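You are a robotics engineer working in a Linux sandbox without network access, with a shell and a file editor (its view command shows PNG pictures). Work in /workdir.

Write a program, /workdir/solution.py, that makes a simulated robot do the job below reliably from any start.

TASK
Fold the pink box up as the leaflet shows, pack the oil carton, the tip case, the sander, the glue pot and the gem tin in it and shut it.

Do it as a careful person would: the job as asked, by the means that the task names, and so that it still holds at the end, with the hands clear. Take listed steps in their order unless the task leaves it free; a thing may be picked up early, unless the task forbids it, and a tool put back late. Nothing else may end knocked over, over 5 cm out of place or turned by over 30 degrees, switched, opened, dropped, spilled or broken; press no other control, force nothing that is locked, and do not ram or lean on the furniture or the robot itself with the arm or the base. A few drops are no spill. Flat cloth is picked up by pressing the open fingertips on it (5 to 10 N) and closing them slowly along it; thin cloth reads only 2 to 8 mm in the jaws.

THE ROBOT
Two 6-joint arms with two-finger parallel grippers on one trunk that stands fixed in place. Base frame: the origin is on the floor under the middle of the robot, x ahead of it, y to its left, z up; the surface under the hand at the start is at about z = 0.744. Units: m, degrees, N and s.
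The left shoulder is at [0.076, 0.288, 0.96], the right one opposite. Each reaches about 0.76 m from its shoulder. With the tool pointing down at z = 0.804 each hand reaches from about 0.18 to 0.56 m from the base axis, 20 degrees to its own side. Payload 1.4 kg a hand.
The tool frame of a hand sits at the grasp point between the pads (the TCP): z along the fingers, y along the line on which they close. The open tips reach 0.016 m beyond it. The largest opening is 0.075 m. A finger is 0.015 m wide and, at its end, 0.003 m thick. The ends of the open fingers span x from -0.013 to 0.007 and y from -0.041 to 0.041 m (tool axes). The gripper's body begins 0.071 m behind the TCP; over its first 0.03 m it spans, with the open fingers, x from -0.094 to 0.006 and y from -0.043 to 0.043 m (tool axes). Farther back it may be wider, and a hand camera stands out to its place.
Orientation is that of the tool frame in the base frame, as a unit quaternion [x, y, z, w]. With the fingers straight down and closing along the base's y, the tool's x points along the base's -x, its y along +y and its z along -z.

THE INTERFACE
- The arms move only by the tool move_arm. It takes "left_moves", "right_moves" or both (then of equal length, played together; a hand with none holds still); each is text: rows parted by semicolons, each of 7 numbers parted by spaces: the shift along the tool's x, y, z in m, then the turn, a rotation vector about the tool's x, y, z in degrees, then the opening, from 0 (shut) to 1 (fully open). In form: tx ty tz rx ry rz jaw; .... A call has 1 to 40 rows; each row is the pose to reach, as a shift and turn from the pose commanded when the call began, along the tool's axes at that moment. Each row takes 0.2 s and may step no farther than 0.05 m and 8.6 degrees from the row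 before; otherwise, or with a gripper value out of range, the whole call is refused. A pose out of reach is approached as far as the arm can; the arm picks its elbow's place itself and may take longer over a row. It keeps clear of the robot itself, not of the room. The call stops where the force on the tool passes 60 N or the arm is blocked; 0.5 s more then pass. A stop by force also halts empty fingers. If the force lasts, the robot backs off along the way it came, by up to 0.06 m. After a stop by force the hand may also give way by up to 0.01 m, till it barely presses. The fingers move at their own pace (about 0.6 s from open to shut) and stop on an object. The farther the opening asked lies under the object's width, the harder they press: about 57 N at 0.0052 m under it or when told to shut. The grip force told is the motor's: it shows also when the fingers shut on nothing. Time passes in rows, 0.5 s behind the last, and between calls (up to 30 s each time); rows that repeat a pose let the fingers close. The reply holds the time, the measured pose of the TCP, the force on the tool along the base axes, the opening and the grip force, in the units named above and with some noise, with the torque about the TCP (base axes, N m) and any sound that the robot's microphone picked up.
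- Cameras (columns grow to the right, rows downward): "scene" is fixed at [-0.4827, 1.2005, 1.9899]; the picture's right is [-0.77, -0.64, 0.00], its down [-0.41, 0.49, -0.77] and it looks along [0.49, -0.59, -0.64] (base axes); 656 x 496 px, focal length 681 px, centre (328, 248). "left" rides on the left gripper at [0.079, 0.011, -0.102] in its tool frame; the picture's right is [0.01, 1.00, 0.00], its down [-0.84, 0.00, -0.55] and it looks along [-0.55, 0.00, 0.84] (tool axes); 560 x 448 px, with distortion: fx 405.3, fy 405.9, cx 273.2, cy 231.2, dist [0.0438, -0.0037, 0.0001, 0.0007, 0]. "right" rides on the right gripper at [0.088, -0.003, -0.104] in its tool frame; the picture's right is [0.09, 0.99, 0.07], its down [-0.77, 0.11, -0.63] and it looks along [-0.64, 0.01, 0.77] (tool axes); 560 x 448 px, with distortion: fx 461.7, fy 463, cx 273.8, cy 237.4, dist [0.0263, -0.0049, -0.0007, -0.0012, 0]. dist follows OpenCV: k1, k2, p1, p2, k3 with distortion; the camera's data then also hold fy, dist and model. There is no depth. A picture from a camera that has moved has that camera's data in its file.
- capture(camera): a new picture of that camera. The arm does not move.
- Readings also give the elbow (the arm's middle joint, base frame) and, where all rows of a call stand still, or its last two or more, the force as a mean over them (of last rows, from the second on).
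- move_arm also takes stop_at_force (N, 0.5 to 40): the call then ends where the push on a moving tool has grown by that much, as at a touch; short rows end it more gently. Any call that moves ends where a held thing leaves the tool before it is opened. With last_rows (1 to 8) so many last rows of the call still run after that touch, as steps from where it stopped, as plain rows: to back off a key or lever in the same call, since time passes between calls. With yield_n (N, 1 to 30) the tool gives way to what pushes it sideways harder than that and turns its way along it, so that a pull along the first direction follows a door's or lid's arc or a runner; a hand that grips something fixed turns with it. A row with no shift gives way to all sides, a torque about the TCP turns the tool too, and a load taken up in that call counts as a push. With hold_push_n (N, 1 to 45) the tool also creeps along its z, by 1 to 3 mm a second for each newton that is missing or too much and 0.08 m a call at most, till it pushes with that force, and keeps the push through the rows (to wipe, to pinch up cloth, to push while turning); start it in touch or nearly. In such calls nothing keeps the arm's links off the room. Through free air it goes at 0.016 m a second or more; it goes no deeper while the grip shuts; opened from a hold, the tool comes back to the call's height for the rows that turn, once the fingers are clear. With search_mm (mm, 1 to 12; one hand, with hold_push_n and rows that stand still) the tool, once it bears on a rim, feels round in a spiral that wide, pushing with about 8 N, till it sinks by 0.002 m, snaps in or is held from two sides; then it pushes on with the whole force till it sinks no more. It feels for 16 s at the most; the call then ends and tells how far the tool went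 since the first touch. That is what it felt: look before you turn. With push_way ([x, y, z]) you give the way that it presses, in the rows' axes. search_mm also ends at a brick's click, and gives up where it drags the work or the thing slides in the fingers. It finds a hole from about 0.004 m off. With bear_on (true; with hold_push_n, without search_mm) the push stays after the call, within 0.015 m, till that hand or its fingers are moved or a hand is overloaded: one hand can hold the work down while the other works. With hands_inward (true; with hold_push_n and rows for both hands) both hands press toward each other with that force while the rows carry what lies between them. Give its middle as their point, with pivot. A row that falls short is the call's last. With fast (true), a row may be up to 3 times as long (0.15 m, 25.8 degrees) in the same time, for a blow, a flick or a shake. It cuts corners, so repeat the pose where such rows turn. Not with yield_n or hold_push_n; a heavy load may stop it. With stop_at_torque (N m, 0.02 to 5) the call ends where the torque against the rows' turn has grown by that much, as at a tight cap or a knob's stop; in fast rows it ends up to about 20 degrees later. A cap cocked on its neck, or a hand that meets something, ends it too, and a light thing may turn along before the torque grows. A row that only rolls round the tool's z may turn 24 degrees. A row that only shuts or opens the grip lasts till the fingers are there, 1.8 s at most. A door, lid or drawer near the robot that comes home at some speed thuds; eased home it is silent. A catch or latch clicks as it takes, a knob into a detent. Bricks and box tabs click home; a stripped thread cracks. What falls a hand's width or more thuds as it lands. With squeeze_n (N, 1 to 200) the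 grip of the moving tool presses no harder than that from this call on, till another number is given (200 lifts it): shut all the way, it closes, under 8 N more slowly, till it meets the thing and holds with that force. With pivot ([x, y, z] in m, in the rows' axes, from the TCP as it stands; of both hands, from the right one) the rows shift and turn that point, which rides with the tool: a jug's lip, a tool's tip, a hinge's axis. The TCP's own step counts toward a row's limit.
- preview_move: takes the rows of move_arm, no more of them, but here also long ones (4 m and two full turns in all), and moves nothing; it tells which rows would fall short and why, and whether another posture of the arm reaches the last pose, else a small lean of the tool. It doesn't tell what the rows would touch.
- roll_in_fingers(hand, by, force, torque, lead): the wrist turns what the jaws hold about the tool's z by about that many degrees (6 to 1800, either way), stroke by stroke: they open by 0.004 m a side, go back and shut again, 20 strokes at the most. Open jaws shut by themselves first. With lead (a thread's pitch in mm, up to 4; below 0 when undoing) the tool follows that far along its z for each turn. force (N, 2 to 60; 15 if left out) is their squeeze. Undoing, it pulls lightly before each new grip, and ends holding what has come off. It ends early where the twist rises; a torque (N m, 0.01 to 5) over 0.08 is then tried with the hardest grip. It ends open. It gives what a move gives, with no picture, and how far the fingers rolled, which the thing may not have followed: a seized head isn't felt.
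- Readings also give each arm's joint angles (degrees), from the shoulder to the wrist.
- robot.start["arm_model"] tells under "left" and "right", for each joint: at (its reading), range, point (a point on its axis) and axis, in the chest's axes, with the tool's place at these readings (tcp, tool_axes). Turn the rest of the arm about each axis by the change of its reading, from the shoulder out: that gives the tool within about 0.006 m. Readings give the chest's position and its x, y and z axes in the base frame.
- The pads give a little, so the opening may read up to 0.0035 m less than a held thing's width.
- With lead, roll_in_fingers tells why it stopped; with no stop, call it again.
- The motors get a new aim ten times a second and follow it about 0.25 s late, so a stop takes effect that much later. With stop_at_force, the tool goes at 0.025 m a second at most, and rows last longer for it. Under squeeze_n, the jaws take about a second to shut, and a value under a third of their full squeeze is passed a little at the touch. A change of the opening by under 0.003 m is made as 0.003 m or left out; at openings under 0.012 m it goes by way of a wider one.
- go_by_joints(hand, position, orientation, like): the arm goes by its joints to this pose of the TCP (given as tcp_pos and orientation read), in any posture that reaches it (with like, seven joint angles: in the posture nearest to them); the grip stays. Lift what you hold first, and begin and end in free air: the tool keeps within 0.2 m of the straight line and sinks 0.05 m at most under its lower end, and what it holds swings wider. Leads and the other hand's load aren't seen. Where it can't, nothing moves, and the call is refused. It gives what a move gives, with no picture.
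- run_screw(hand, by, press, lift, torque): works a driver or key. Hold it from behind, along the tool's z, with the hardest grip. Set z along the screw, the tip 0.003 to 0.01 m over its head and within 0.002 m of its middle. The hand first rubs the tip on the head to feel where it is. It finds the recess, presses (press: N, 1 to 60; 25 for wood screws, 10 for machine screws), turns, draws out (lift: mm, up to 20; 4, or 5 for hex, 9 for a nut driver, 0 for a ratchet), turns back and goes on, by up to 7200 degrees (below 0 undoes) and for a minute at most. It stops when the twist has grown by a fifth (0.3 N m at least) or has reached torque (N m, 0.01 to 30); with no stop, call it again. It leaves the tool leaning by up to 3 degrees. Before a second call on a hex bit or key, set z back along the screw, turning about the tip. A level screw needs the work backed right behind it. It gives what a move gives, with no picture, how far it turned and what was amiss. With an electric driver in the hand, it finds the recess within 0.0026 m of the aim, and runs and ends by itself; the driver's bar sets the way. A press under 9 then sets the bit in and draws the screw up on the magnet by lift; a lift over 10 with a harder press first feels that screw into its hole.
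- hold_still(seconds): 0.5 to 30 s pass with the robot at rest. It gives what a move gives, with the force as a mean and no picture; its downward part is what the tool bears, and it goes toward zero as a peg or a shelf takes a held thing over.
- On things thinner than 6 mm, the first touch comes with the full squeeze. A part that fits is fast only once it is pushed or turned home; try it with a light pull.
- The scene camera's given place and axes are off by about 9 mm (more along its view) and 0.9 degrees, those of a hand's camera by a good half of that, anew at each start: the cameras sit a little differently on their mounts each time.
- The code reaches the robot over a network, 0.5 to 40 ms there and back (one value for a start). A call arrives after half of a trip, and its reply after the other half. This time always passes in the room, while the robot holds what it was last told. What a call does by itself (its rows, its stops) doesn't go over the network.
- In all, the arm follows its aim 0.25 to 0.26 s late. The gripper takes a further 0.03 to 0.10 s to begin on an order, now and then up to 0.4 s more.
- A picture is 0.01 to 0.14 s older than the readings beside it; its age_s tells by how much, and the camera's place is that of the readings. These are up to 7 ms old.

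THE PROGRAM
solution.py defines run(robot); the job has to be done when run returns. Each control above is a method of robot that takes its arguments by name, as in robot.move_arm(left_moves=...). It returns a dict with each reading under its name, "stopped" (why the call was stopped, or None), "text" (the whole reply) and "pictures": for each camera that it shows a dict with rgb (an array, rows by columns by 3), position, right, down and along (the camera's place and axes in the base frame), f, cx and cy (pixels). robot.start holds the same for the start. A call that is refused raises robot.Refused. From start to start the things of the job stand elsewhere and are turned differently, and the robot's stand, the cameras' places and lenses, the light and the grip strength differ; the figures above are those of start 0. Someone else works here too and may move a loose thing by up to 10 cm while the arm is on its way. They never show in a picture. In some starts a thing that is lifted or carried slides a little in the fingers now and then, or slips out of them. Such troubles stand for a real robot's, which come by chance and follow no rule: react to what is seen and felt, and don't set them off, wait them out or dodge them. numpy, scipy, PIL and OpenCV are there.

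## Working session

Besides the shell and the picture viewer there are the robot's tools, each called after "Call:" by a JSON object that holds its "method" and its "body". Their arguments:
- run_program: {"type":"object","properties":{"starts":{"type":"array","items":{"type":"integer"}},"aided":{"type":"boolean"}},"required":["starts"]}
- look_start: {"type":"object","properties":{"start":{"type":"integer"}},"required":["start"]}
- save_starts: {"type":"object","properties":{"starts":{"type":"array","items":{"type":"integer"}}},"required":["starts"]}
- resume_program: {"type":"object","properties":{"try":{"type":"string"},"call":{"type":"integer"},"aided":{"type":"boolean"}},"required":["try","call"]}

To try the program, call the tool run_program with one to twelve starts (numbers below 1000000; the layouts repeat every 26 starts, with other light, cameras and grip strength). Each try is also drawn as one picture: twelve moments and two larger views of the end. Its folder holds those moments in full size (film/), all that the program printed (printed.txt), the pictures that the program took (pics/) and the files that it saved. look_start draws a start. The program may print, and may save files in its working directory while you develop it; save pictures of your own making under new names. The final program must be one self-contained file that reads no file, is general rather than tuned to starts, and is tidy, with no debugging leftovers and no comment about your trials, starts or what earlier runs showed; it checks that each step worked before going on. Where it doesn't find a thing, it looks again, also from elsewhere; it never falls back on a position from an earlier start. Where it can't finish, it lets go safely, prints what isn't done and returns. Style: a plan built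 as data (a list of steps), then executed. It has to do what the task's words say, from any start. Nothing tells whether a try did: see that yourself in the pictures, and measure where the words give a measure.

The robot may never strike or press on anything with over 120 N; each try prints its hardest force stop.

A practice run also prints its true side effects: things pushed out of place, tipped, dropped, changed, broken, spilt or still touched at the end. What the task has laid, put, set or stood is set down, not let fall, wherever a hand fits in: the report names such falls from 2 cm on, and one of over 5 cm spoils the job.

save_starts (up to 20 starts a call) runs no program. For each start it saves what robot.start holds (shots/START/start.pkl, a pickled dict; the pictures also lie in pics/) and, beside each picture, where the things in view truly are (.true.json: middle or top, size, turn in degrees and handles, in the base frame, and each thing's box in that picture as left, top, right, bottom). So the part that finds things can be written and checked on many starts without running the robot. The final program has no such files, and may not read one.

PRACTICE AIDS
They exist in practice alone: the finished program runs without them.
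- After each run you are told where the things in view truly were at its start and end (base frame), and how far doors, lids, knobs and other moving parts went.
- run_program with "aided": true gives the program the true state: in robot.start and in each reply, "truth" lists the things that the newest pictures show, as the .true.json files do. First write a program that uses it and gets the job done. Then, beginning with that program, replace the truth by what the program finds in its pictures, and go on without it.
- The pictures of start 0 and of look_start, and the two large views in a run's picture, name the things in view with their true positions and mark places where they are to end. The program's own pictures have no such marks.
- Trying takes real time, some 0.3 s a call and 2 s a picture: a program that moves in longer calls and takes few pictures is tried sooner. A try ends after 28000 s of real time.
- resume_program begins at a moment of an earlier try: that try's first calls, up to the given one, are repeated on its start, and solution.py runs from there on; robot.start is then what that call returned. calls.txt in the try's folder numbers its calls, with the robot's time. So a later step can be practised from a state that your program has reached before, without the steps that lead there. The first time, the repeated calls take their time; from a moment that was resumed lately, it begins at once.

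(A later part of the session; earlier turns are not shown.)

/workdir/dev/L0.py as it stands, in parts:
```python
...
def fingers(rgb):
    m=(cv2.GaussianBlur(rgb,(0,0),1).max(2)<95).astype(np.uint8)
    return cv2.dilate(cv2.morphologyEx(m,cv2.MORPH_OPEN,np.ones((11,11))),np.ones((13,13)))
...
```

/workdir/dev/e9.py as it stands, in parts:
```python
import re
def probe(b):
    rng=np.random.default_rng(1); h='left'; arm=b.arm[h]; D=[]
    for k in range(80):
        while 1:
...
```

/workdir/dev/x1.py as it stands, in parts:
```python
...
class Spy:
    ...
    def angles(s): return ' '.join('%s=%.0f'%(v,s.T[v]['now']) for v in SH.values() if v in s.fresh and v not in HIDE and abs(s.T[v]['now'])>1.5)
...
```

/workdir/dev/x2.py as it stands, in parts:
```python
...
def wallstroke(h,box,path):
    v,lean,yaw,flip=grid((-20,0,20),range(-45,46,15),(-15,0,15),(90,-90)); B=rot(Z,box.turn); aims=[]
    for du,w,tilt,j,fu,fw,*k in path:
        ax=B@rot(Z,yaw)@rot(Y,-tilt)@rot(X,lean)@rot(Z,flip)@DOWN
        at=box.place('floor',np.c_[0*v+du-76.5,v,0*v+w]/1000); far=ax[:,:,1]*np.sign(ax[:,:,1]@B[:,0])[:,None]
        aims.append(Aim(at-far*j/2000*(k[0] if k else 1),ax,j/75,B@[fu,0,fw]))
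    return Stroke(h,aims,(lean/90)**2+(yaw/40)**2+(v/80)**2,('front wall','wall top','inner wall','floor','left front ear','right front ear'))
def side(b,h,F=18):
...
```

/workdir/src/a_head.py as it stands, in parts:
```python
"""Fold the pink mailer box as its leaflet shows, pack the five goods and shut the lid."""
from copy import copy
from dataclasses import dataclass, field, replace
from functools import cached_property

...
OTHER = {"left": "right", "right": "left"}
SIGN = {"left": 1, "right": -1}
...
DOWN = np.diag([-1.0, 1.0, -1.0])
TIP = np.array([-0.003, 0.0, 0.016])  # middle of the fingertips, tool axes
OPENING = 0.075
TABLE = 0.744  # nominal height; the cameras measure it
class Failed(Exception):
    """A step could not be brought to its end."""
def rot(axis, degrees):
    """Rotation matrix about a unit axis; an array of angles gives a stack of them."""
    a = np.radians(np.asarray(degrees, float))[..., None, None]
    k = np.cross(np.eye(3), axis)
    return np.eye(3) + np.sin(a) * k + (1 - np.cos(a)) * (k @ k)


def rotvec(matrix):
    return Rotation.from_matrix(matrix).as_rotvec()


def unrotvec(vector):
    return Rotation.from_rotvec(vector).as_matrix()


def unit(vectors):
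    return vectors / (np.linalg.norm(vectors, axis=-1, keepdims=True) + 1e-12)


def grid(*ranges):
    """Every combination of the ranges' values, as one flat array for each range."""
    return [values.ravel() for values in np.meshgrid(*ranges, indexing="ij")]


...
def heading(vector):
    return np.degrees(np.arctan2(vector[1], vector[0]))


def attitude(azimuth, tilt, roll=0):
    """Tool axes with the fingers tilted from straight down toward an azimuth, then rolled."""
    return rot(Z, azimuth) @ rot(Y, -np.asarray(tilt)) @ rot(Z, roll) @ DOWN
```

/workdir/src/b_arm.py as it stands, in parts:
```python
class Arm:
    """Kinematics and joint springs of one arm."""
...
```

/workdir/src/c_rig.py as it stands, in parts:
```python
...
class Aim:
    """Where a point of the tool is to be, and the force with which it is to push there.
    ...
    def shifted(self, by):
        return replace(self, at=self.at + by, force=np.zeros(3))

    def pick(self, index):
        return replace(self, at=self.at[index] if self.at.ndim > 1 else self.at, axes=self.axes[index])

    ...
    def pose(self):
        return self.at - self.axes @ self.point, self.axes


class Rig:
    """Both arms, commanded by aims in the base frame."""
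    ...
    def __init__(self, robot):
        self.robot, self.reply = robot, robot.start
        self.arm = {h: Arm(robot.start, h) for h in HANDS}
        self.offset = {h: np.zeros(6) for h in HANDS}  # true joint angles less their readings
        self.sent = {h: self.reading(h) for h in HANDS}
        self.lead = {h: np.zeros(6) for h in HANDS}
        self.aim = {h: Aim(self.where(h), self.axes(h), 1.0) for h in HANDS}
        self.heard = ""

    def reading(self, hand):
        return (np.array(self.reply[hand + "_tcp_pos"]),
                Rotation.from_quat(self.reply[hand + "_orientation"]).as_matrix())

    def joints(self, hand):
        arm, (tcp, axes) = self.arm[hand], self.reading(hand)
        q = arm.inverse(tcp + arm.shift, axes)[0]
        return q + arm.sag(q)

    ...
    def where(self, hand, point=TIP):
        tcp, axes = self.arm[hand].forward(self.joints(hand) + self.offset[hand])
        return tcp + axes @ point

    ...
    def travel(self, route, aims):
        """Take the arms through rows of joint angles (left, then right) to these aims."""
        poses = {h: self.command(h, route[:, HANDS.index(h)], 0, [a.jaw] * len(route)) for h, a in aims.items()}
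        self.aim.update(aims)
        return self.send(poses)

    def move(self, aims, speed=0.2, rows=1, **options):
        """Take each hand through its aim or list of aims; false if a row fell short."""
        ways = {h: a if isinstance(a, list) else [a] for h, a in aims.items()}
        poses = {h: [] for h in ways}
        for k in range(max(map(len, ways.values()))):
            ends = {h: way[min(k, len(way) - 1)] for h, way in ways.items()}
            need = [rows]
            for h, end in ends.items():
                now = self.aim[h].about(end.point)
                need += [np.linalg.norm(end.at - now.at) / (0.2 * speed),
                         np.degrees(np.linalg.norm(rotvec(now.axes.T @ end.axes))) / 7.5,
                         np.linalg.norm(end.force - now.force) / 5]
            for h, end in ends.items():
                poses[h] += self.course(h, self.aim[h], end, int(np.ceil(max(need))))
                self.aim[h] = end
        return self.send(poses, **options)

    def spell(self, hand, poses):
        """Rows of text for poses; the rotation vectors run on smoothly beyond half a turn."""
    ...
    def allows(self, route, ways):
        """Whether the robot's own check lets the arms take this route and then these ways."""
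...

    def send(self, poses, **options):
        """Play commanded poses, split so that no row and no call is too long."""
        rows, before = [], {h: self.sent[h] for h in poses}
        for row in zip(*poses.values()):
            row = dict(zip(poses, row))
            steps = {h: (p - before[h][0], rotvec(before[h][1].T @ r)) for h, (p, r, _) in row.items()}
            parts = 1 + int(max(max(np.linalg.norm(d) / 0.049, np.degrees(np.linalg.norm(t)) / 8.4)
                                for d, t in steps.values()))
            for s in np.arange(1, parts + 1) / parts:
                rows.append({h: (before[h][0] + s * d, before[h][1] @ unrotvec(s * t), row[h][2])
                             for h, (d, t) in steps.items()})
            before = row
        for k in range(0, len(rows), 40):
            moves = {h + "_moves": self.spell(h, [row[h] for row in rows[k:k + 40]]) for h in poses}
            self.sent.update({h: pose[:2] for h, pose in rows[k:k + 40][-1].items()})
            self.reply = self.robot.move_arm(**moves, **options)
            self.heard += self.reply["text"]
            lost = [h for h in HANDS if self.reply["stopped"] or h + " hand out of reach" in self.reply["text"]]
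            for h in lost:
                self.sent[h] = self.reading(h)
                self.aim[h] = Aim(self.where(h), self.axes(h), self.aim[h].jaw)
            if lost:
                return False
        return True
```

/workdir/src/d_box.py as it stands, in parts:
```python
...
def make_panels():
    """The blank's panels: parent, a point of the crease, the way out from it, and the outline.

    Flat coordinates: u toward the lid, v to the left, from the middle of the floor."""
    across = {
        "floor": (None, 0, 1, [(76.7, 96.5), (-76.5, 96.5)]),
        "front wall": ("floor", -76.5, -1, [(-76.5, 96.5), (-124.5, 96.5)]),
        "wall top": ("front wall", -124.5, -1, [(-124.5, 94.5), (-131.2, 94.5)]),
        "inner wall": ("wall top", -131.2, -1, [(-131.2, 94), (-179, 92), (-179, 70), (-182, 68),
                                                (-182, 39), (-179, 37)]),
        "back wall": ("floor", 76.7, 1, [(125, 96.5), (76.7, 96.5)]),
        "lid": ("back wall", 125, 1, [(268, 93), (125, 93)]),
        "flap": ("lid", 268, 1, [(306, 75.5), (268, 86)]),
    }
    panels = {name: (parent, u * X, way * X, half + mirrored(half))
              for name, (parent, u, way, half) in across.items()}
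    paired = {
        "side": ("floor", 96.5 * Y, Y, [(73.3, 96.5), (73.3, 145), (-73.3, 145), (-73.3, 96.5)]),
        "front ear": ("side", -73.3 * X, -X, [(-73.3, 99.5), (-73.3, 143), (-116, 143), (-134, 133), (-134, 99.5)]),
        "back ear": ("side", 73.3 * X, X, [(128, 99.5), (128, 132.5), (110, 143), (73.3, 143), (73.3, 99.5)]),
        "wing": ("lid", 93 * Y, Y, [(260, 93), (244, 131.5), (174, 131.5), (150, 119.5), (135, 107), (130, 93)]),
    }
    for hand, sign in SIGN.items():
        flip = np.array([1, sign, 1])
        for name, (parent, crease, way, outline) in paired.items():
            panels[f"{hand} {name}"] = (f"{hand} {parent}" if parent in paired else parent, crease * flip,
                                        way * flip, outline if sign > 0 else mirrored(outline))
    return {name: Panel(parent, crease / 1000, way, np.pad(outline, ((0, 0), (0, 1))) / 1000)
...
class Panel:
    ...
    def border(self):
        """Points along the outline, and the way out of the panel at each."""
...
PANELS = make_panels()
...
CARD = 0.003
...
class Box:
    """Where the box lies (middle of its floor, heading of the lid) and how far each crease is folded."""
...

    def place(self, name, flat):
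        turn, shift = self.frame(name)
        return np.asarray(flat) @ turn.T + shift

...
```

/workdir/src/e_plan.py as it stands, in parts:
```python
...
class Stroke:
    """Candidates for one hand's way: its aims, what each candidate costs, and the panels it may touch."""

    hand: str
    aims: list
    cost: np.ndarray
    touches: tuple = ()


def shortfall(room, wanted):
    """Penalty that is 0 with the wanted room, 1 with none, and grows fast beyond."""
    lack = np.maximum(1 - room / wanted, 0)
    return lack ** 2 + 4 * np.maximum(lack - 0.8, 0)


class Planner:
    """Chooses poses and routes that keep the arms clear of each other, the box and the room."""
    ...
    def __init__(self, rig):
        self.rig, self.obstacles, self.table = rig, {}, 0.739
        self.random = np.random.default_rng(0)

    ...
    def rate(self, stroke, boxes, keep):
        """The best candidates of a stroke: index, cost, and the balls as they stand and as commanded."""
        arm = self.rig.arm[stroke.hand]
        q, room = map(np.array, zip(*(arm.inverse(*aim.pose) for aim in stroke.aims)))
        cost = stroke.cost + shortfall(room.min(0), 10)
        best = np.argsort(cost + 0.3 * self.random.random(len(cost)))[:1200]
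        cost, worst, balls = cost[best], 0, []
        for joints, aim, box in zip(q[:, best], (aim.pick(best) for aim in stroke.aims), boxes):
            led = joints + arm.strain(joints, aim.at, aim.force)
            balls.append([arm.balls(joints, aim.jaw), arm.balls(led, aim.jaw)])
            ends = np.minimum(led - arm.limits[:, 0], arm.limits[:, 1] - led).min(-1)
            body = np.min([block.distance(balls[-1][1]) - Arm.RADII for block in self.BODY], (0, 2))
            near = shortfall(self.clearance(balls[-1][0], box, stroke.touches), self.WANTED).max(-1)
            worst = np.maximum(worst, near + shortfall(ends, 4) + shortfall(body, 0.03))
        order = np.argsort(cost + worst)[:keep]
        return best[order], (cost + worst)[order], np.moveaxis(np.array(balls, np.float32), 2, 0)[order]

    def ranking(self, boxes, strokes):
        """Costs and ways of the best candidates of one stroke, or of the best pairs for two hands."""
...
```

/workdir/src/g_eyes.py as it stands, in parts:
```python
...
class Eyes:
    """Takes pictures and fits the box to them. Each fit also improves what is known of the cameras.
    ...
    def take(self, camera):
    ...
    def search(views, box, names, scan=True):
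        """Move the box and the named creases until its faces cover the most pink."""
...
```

View /workdir/tmp/a.png

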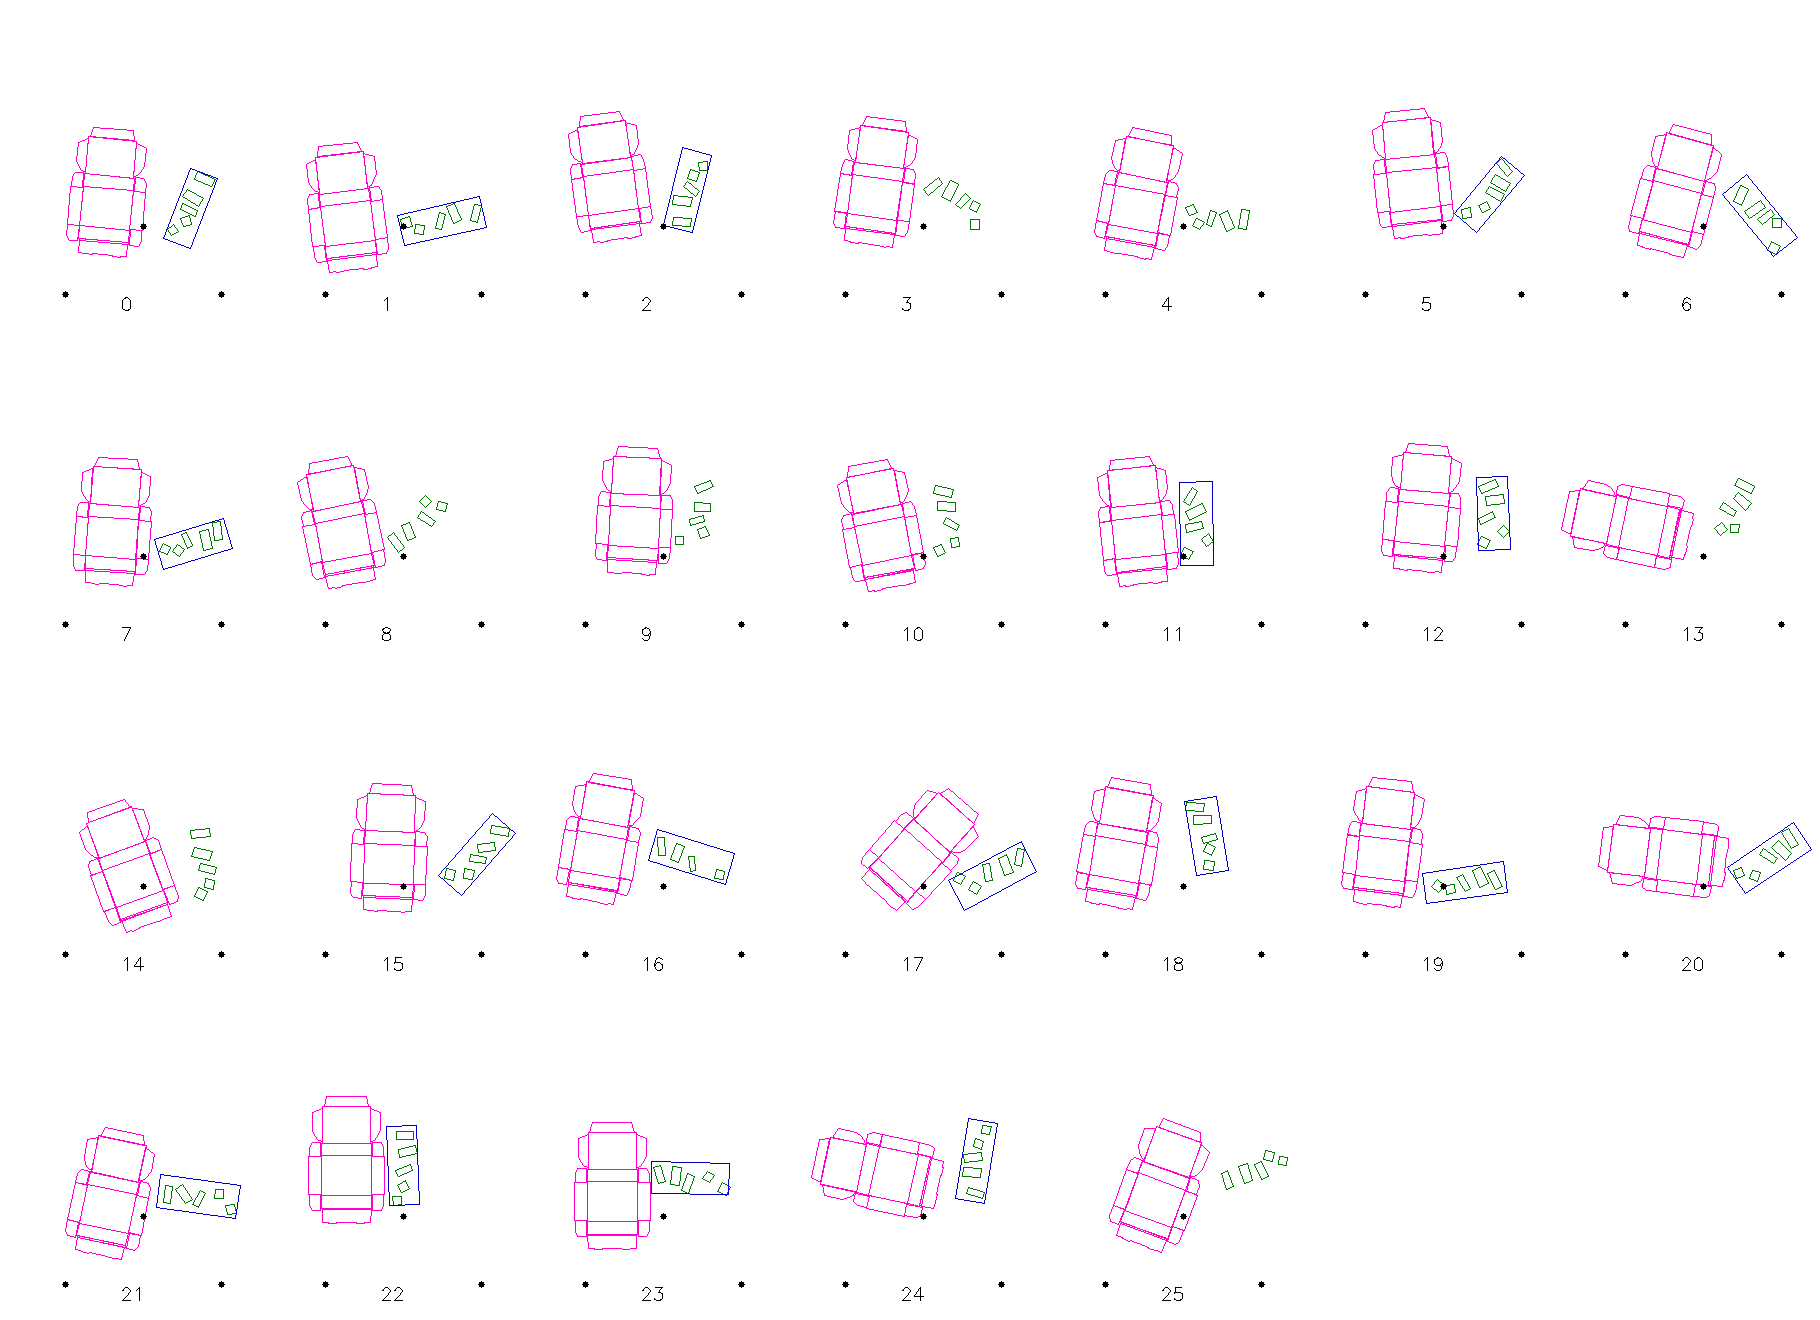

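```bash
cd /workdir && head -8 runs/070_start15/calls.txt | cut -c1-120; ls runs/070_start15/pics | head -12; echo; sed -n '1,3p;380,386p' runs/069_start15/calls.txt | cut -c1-120; ls runs/069_start15/pics | head -12; grep -h "left the tool" runs/*/log.txt | head -3; df -h /workdir | tail -1; du -sh runs
```

```text
1 0.1 s capture
2 0.1 s capture
3 3.2 s move_arm
4 3.3 s preview_move
5 5.8 s move_arm
6 5.8 s capture
7 5.8 s preview_move
8 10.1 s move_arm
000_left.json
000_left.png
000_right.json
000_right.png
000_scene.json
000_scene.png
001_scene.json
001_scene.png
002_left.json
002_left.png
007_left.json
007_left.png

1 0.0 s capture
2 0.1 s capture
3 1.8 s move_arm
380 569.1 s capture
381 570.5 s move_arm
382 571.9 s move_arm
383 575.6 s move_arm
384 580.1 s hold_still
385 582.2 s move_arm
386 584.0 s move_arm
386_scene.json
386_scene.png
387_scene.json
387_scene.png
388_left.json
388_left.png
396_scene.json
396_scene.png
402_left.json
402_left.png
412_scene.json
412_scene.png
  !! stopped in row 3 (right hand): the held thing left the tool; the commanded pose is now the measured one
  !! stopped in row 1 (right hand): the held thing left the tool; the commanded pose is now the measured one
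/dev/vda        252G  2.4G   79G   3% /
819M	runs
```

```bash
cd /workdir && mkdir -p old && cp -r src old/src_v1 && python3 - <<'E'
import re
def sub(f,a,b):
    s=open(f).read(); assert s.count(a)==1,(f,a,s.count(a)); open(f,'w').write(s.replace(a,b))
f='src/c_rig.py'; s=open(f).read()
i=s.index('    def send(')
s=s[:i]+'''    def send(self, poses):
        """Play commanded poses, split so that no row and no call is too long."""
        count = max(map(len, poses.values()))
        rows, before = [], dict(self.sent)
        for row in zip(*(poses.get(h, [(*self.sent[h], self.aim[h].jaw)] * count) for h in HANDS)):
            row = dict(zip(HANDS, row))
            steps = {h: (p - before[h][0], rotvec(before[h][1].T @ r)) for h, (p, r, _) in row.items()}
            parts = 1 + int(max(max(np.linalg.norm(d) / 0.049, np.degrees(np.linalg.norm(t)) / 8.4)
                                for d, t in steps.values()))
            for s in np.arange(1, parts + 1) / parts:
                rows.append({h: (before[h][0] + s * d, before[h][1] @ unrotvec(s * t), row[h][2])
                             for h, (d, t) in steps.items()})
            before = row
        for k in range(0, len(rows), 40):
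            moves = {h + "_moves": self.spell(h, [row[h] for row in rows[k:k + 40]]) for h in HANDS}
            self.reply = self.robot.move_arm(**moves, squeeze_n=self.squeeze)
            self.sent = {h: pose[:2] for h, pose in rows[k:k + 40][-1].items()}
            self.clicks += self.reply["text"].count("click")
            if self.reply["stopped"] or "out of reach" in self.reply["text"]:
                return self.carry_on(rows[k:])

    def carry_on(self, rows):
        """After a call that ended early: go on if only the card has left the fingers."""
        why = self.reply["stopped"] or ""
        self.sent.update({h: self.reading(h) for h in HANDS if why or h + " hand out of reach" in self.reply["text"]})
        harmless = re.search(r"row (\\d+).*left the tool", why)
        if not harmless:
            self.aim = {h: Aim(self.where(h), self.axes(h), min(self.gap(h) / OPENING, 1)) for h in HANDS}
            raise Failed(why or "a pose was out of reach")
        self.send({h: [row[h] for row in rows[int(harmless[1]) - 1:]] for h in HANDS})

    def wait(self, seconds):
        self.reply = self.robot.hold_still(seconds=seconds)
'''
open(f,'w').write(s)
sub(f,'self.heard = ""','self.squeeze, self.clicks = 200, 0')
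sub(f,"        return self.send(poses)\n","        self.send(poses)\n")
sub(f,"def move(self, aims, speed=0.2, rows=1, **options):","def move(self, aims, speed=0.08, rows=1):")
sub(f,'aims; false if a row fell short."""','aims, in at least so many rows for each."""')
sub(f,"return self.send(poses, **options)","self.send(poses)")
sub(f,'''    def pick(self, index):''','''    def carried(self, old, new):
        """The same aim at a box that has since been moved."""
        turn = rot(Z, new.turn - old.turn)
        return replace(self, at=new.origin + (self.at - old.origin) @ turn.T, axes=turn @ self.axes)

    def pick(self, index):''')
sub('src/a_head.py','from copy import copy\n','import re\nfrom contextlib import contextmanager, suppress\nfrom copy import copy\n')
sub('src/a_head.py','import cached_property','import cached_property, partial')
f='src/e_plan.py'
sub(f,'    touches: tuple = ()\n','    touches: tuple = ()\n    margin: float = 0.0  # room to leave beyond the usual\n')
sub(f,'rig, {}, 0.739','rig, {}, TABLE')
sub(f,"        cost = stroke.cost + shortfall(room.min(0), 10)\n","        cost = stroke.cost + shortfall(room.min(0), 10) + (((q[0] - self.rig.joints(stroke.hand)) / 500) ** 2).sum(1)\n")
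sub(f,"box, stroke.touches), self.WANTED)","box, stroke.touches), self.WANTED + stroke.margin)")
sub('src/d_box.py','''    def place(self, name, flat):''','''    def moved(self, x, y, turn):
        return replace(self, origin=np.array([x, y, self.origin[2]]), turn=turn)

    @cached_property
    def rim(self):
        """Points along all its edges."""
        return np.vstack([self.place(name, panel.border[0][::3]) for name, panel in PANELS.items()])

    def place(self, name, flat):''')
E
cat > src/i_strokes.py <<'E'


LEANS = np.array([(azimuth, tilt) for tilt in (0, 10, 20, 30, 38, 45, 52, 58, 65, 72)
                  for azimuth in np.linspace(-180, 180, min(1 + tilt // 2, 18), endpoint=False)])
FRONT = ("front wall", "wall top", "inner wall")
FRONT_EARS = ("left front ear", "right front ear")


def leaning(lean, yaw):
    """Tool axes for an index into LEANS and a turn about the upright."""
    azimuth, tilt = LEANS[lean].T
    return attitude(azimuth, tilt, yaw - azimuth)


def backed(aim, distance=0.055):
    return aim.shifted(-distance * aim.axes[..., 2])


@dataclass
class Grip:
    """Places (flat coordinates, mm) at which to take a panel by its faces, and the fingers' headings in it."""

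    panel: str
    spots: list
    way: float
    spread: float = 40
    touches: tuple = ()

    def candidates(self):
        spot, turn, flip = grid(range(len(self.spots)), np.arange(-self.spread, self.spread + 1, 10), (1, -1))
        z, y = rot(Z, self.way + turn) @ X, np.outer(flip, Z)
        return np.array(self.spots)[spot] / 1000, np.stack([np.cross(y, z), y, z], -1), (turn / 80) ** 2 + 0.03 * spot


def side_grip(side, places=(0, 15, -15)):
    return Grip(side + " side", [(u, SIGN[side] * 119, 0) for u in places], -90 * SIGN[side],
                touches=(side + " front ear", side + " back ear"))


def front_grip(hand):
    return Grip("front wall", [(-103, SIGN[hand] * v, 3) for v in (52, 30, 0)], 0, 60, FRONT + FRONT_EARS)


def tab_grip(name):
    """The grip along the crease of an ear or a wing."""
    sign = SIGN[name.split()[0]]
    if "wing" in name:
        return Grip(name, [(238, sign * 118, 0)], 180, touches=("lid",))
    return Grip(name, [(114 * PANELS[name].way[0], sign * 124, 0)], -90 * sign)


def gripping(hand, boxes, grip, jaws):
    """The fingers ride with a panel; they come and leave along themselves."""
    flat, local, cost = grip.candidates()
    aims = [Aim(box.place(grip.panel, flat), box.frame(grip.panel)[0] @ local, jaw) for box, jaw in zip(boxes, jaws)]
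    for end in (0, -1):
        aims[end] = backed(aims[end]) if aims[end].jaw else aims[end]
    return Stroke(hand, aims, cost, (grip.panel, *grip.touches))


def clamping(hand, boxes, grip, weight):
    """Hold the box by a wall and bear down on it."""
    stroke = gripping(hand, boxes, grip, [0.45] * 2 + [0] * (len(boxes) - 2))
    stroke.aims[3:] = [replace(aim, force=-weight * Z) for aim in stroke.aims[3:]]
    return stroke


def pinning(hand, box, count, weight, spots):
    """Hold the box down with shut fingertips on its floor."""
    spot, lean, yaw = grid(range(len(spots)), range(len(LEANS)), range(-180, 180, 30))
    aim = Aim(box.place("floor", np.array(spots) / 1000)[spot] + CARD / 2 * Z, leaning(lean, yaw), 0, -weight * Z)
    aims = [aim.shifted(0.07 * Z), aim.shifted(0.012 * Z), replace(aim, force=-3 * Z)] + [aim] * (count - 3)
    lying = [name for name in PANELS if box.frame(name)[0][2, 2] > 0.96]
    return Stroke(hand, aims, 0.3 * (LEANS[lean, 1] / 100) ** 2, tuple(lying))


def sweeping(hand, boxes, panel, spots, forces, gaps, turns=(0,), touches=()):
    """Shut fingers push on a panel's outer face, or stay a gap off it."""
    spot, lean, yaw, turn = grid(range(len(spots)), range(len(LEANS)), range(-180, 180, 20), turns)
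    flat, outline, (x, z, radius) = np.array(spots)[spot] / 1000, PANELS[panel].outline, Arm.FINGER.T
    balls = np.vstack([np.c_[x, side * (radius - 0.001), z] for side in (1, -1)]) - TIP
    aims, worst = [], 0
    for share, box, force, gap in zip(np.linspace(0, 1, len(boxes)), boxes, forces, gaps):
        frame, axes = box.frame(panel)[0], leaning(lean, yaw + share * turn)
        local = balls @ np.swapaxes(axes, 1, 2) @ frame + flat[:, None]
        over = ((local > outline.min(0) - 0.002) & (local < outline.max(0) + 0.002))[..., :2].all(-1)
        off = np.where(over, local[..., 2] + np.tile(radius, 2), 0).max(1) + CARD / 2
        aims.append(Aim(box.place(panel, flat - np.outer(off + gap, Z)), axes, 0, force * frame[:, 2]))
        worst = np.maximum(worst, off)
    return Stroke(hand, aims, (worst / 0.04) ** 2 + abs(turn) / 600 + 0.03 * spot, (panel, *touches))


def crimping(hand, box, name, rows, radius):
    """Open fingers astride a tab's parent push the tab over, then pinch both together.

    Each row: the tab's angle, the gap of the jaws, the push, and the fingers' distance from the tab."""
    panel, (flat, local, cost) = PANELS[name], tab_grip(name).candidates()
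    flat = flat - np.outer((flat - panel.crease) @ panel.way, panel.way)
    z = np.arange(16, -44, -2)
    edges = (np.r_[np.c_[0 * z + 6, 0 * z, z], np.c_[0.82 * z - 21, 0 * z, z]] / 1000 - TIP) @ np.swapaxes(local, 1, 2)
    along, extent = (edges + flat[:, None]) @ panel.hinge, panel.outline @ panel.hinge
    lead = np.where((along > extent.min()) & (along < extent.max()), edges @ panel.way, 1).min(1)
    frame, aims = box.frame(panel.parent)[0], []
    for angle, gap, push, off in rows:
        (inward, up), _ = riding([angle], [radius], off + CARD / 2)
        at = flat - np.outer(inward + lead, panel.way) + (up - gap / 2 if gap else CARD) * Z
        aims.append(Aim(box.place(panel.parent, at), frame @ local, gap / OPENING, -push * frame @ panel.way))
    aims[0], aims[-1] = backed(aims[0]), backed(aims[-1])
    return Stroke(hand, aims, cost, (name, panel.parent))


def riding(angles, lengths, off=1.5):
    """Side view of a chain of folded panels: the place behind its end, and the way that folds it further."""
    totals = np.radians(np.cumsum(angles))
    normal = np.array([np.sin(totals[-1]), np.cos(totals[-1])])
    return np.array([-np.cos(totals), np.sin(totals)]) @ lengths - off * normal, normal


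@dataclass
class Row:
    """A fingertip's place (mm) and push (N), inward and up from one of the floor's creases."""

    place: tuple
    tilt: float
    gap: float = 0
    push: tuple = (0, 0)
    finger: int = -1  # -1 for the outer one, 1 for the inner


def across(hand, box, name, rows, touches, leans, yaws):
    """The hand works square to one of the floor's creases, with the jaws opening across it."""
    along, lean, yaw, flip = grid((-0.02, 0, 0.02), leans, yaws, (90, -90))
    frame, aims = rot(Z, box.turn + heading(-PANELS[name].way)), []
    for row in rows:
        axes = frame @ rot(Z, yaw) @ rot(Y, -row.tilt) @ rot(X, lean) @ rot(Z, flip) @ DOWN
        at = box.place("floor", PANELS[name].crease) + np.outer(along, frame[:, 1]) + frame[:, ::2] @ row.place / 1000
        inner = axes[..., 1] * np.sign(axes[..., 1] @ frame[:, 0])[:, None]
        aims.append(Aim(at - inner * row.finger * row.gap / 2000, axes, row.gap / 1000 / OPENING, frame[:, ::2] @ row.push))
    return Stroke(hand, aims, (lean / max(leans) / 2) ** 2 + (yaw / 40) ** 2 + (along / 0.08) ** 2, (name, "floor", *touches))


def viewing(hand, mount, target, azimuth, count=1, dip=60):
    """The hand's camera looks down at a target, toward an azimuth if it can."""
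    lean, yaw, distance = grid(range(len(LEANS)), range(-180, 180, 20), (0.3, 0.35, 0.4))
    axes = leaning(lean, yaw)
    sight = axes @ mount[1] @ unit(Z - 0.15 * Y)
    cost = ((sight - attitude(azimuth, 90 - dip)[:, 2]) ** 2).sum(1) + abs(distance - 0.35)
    return Stroke(hand, [Aim(target - sight * distance[:, None], axes, 1, point=mount[0])] * count, cost, margin=0.04)
E
cat > src/j_job.py <<'E'


class Job:
    """What is known of the work, and the doings that all steps share."""

    def __init__(self, robot):
        self.rig = Rig(robot)
        self.eyes, self.planner = Eyes(self.rig), Planner(self.rig)
        self.box = Box(np.array([0.4, 0.15, TABLE]), 0)  # where to look first
        self.front = None  # the table reaches at least this near to the robot
        self.achieved = set()

    def engage(self, boxes, strokes):
        """Choose the best way for each stroke, and bring the hands to its beginning."""
        for cost, ways in self.planner.ranking(boxes, strokes):
            if cost > 6:
                break
            first = {h: way[0] for h, way in ways.items()}
            route, price = self.planner.route(first, self.box)
            if price < 2 and self.rig.allows(route, ways):
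                self.rig.travel(route, first)
                return list(ways.values())
        raise Failed("the hands find no room")

    def viewer(self, hand, target, count=1, swing=0, dip=60):
        return viewing(hand, self.eyes.mount[hand], target, swing - 50 * SIGN[hand], count, dip)

    def pictures(self, targets, swing=0, dip=60):
        self.engage([self.box], [self.viewer(h, target, 1, swing, dip) for h, target in zip(HANDS, targets)])
        return [self.eyes.take(camera) for camera in Eyes.CAMERAS]

    def adopt(self, box, share):
        if share > Eyes.ENOUGH:
            self.box, self.planner.table = box, box.origin[2] - CARD / 2
        return share > Eyes.ENOUGH

    def look(self, *creases):
        """Find the box's place and the angles of these creases, from elsewhere if need be."""
        views = []
        for swing in (0, 30, -30):
            views += self.pictures([self.box.rim.mean(0)] * 2, swing)
            if self.adopt(*self.eyes.fit(views, self.eyes.search(views, self.box, creases), creases)):
                return
        raise Failed("the box is not to be made out")

    def glance(self, *creases):
        """Follow a small shift of the box, with the hands where they are."""
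        views = [self.eyes.take(camera) for camera in Eyes.CAMERAS]
        before = self.box
        if not self.adopt(*self.eyes.fit(views, before, creases, (20, 12, 8, 5, 3))):
            raise Failed("the box is not where it was")
        if np.abs(self.box.rim - before.rim).max() > 0.04:
            raise Failed("the box has moved")

    def stand(self, draft, station, hands):
        """Find the hand that can do a move, and first shift the box toward the station if it must."""
        def rated(box):
            cost, hand = min((self.planner.ranking(*draft(box, h))[0][0], h) for h in hands)
            return cost + 0.5 * (box is not self.box), hand, box

        options = [rated(self.box)]
        for box in self.planner.stations(self.box, station, self.front):
            if min(cost for cost, _, _ in options) < 1 + 0.1 * len(options):
                break
            options.append(rated(box))
        _, hand, box = min(options, key=lambda option: option[0])
        if box is not self.box:
            self.shift(box)
        return hand

    def shift(self, goal):
        """Move the box: by a side if one stands, else with fingertips on its floor."""
        path = self.planner.path(self.box, goal, self.front)[0]
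        boxes = [path[0]] * 2 + path + [path[-1]] * 2
        strokes = [gripping(h, boxes, side_grip(side), [0.45] * 2 + [0] * len(path) + [0.45] * 2)
                   for h in HANDS for side in HANDS if self.box.angles[side + " side"] > 60]
        pairs = [[stroke, self.viewer(OTHER[stroke.hand], self.box.origin, len(boxes))]
                 for stroke in strokes or [sliding(h, boxes) for h in HANDS]]
        best = min(pairs, key=lambda pair: self.planner.ranking(boxes, pair)[0][0])
        hand, way = best[0].hand, self.engage(boxes, best)[0]
        self.rig.move({hand: way[1:3]}, rows=4)
        self.rig.move({hand: [aim.shifted(0.004 * Z) if strokes else aim for aim in way[2:-2]]}, 0.06)
        self.rig.move({hand: way[-3:]}, rows=3)
        self.box = goal
        self.look(*self.box.loose)

    @contextmanager
    def holding(self, draft, station, hands=HANDS):
        """One hand holds the box while the other does a move. Gives that hand, its way and the holder's.

        The draft makes the box's states and both hands' strokes from a box and the working hand."""
        hand = self.stand(draft, station, hands)
        planned = self.box
        way, hold = self.engage(*draft(planned, hand))
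        self.rig.move({OTHER[hand]: hold[1:4]}, 0.06, 4)
        self.glance()
        way, hold = ([aim.carried(planned, self.box) for aim in aims] for aims in (way, hold))
        yield hand, way, hold
        self.rig.move({OTHER[hand]: hold[2::-1]}, rows=3)

    def let_go(self):
        """Open what grips and draw both hands back along their fingers."""
        rig = self.rig
        rig.squeeze = 200
        with suppress(Failed):
            here = {h: Aim(rig.where(h), rig.axes(h), rig.aim[h].jaw) for h in HANDS}
            rig.move(here, rows=3)
            here = {h: replace(aim, jaw=max(aim.jaw, min(1, 0.3 + rig.gap(h) / OPENING))) for h, aim in here.items()}
            rig.move(here, rows=3)
            rig.move({h: backed(aim, 0.06 * (aim.at[2] < self.box.rim[:, 2].max() + 0.02)) for h, aim in here.items()})
E
```

```text
(no output)
```

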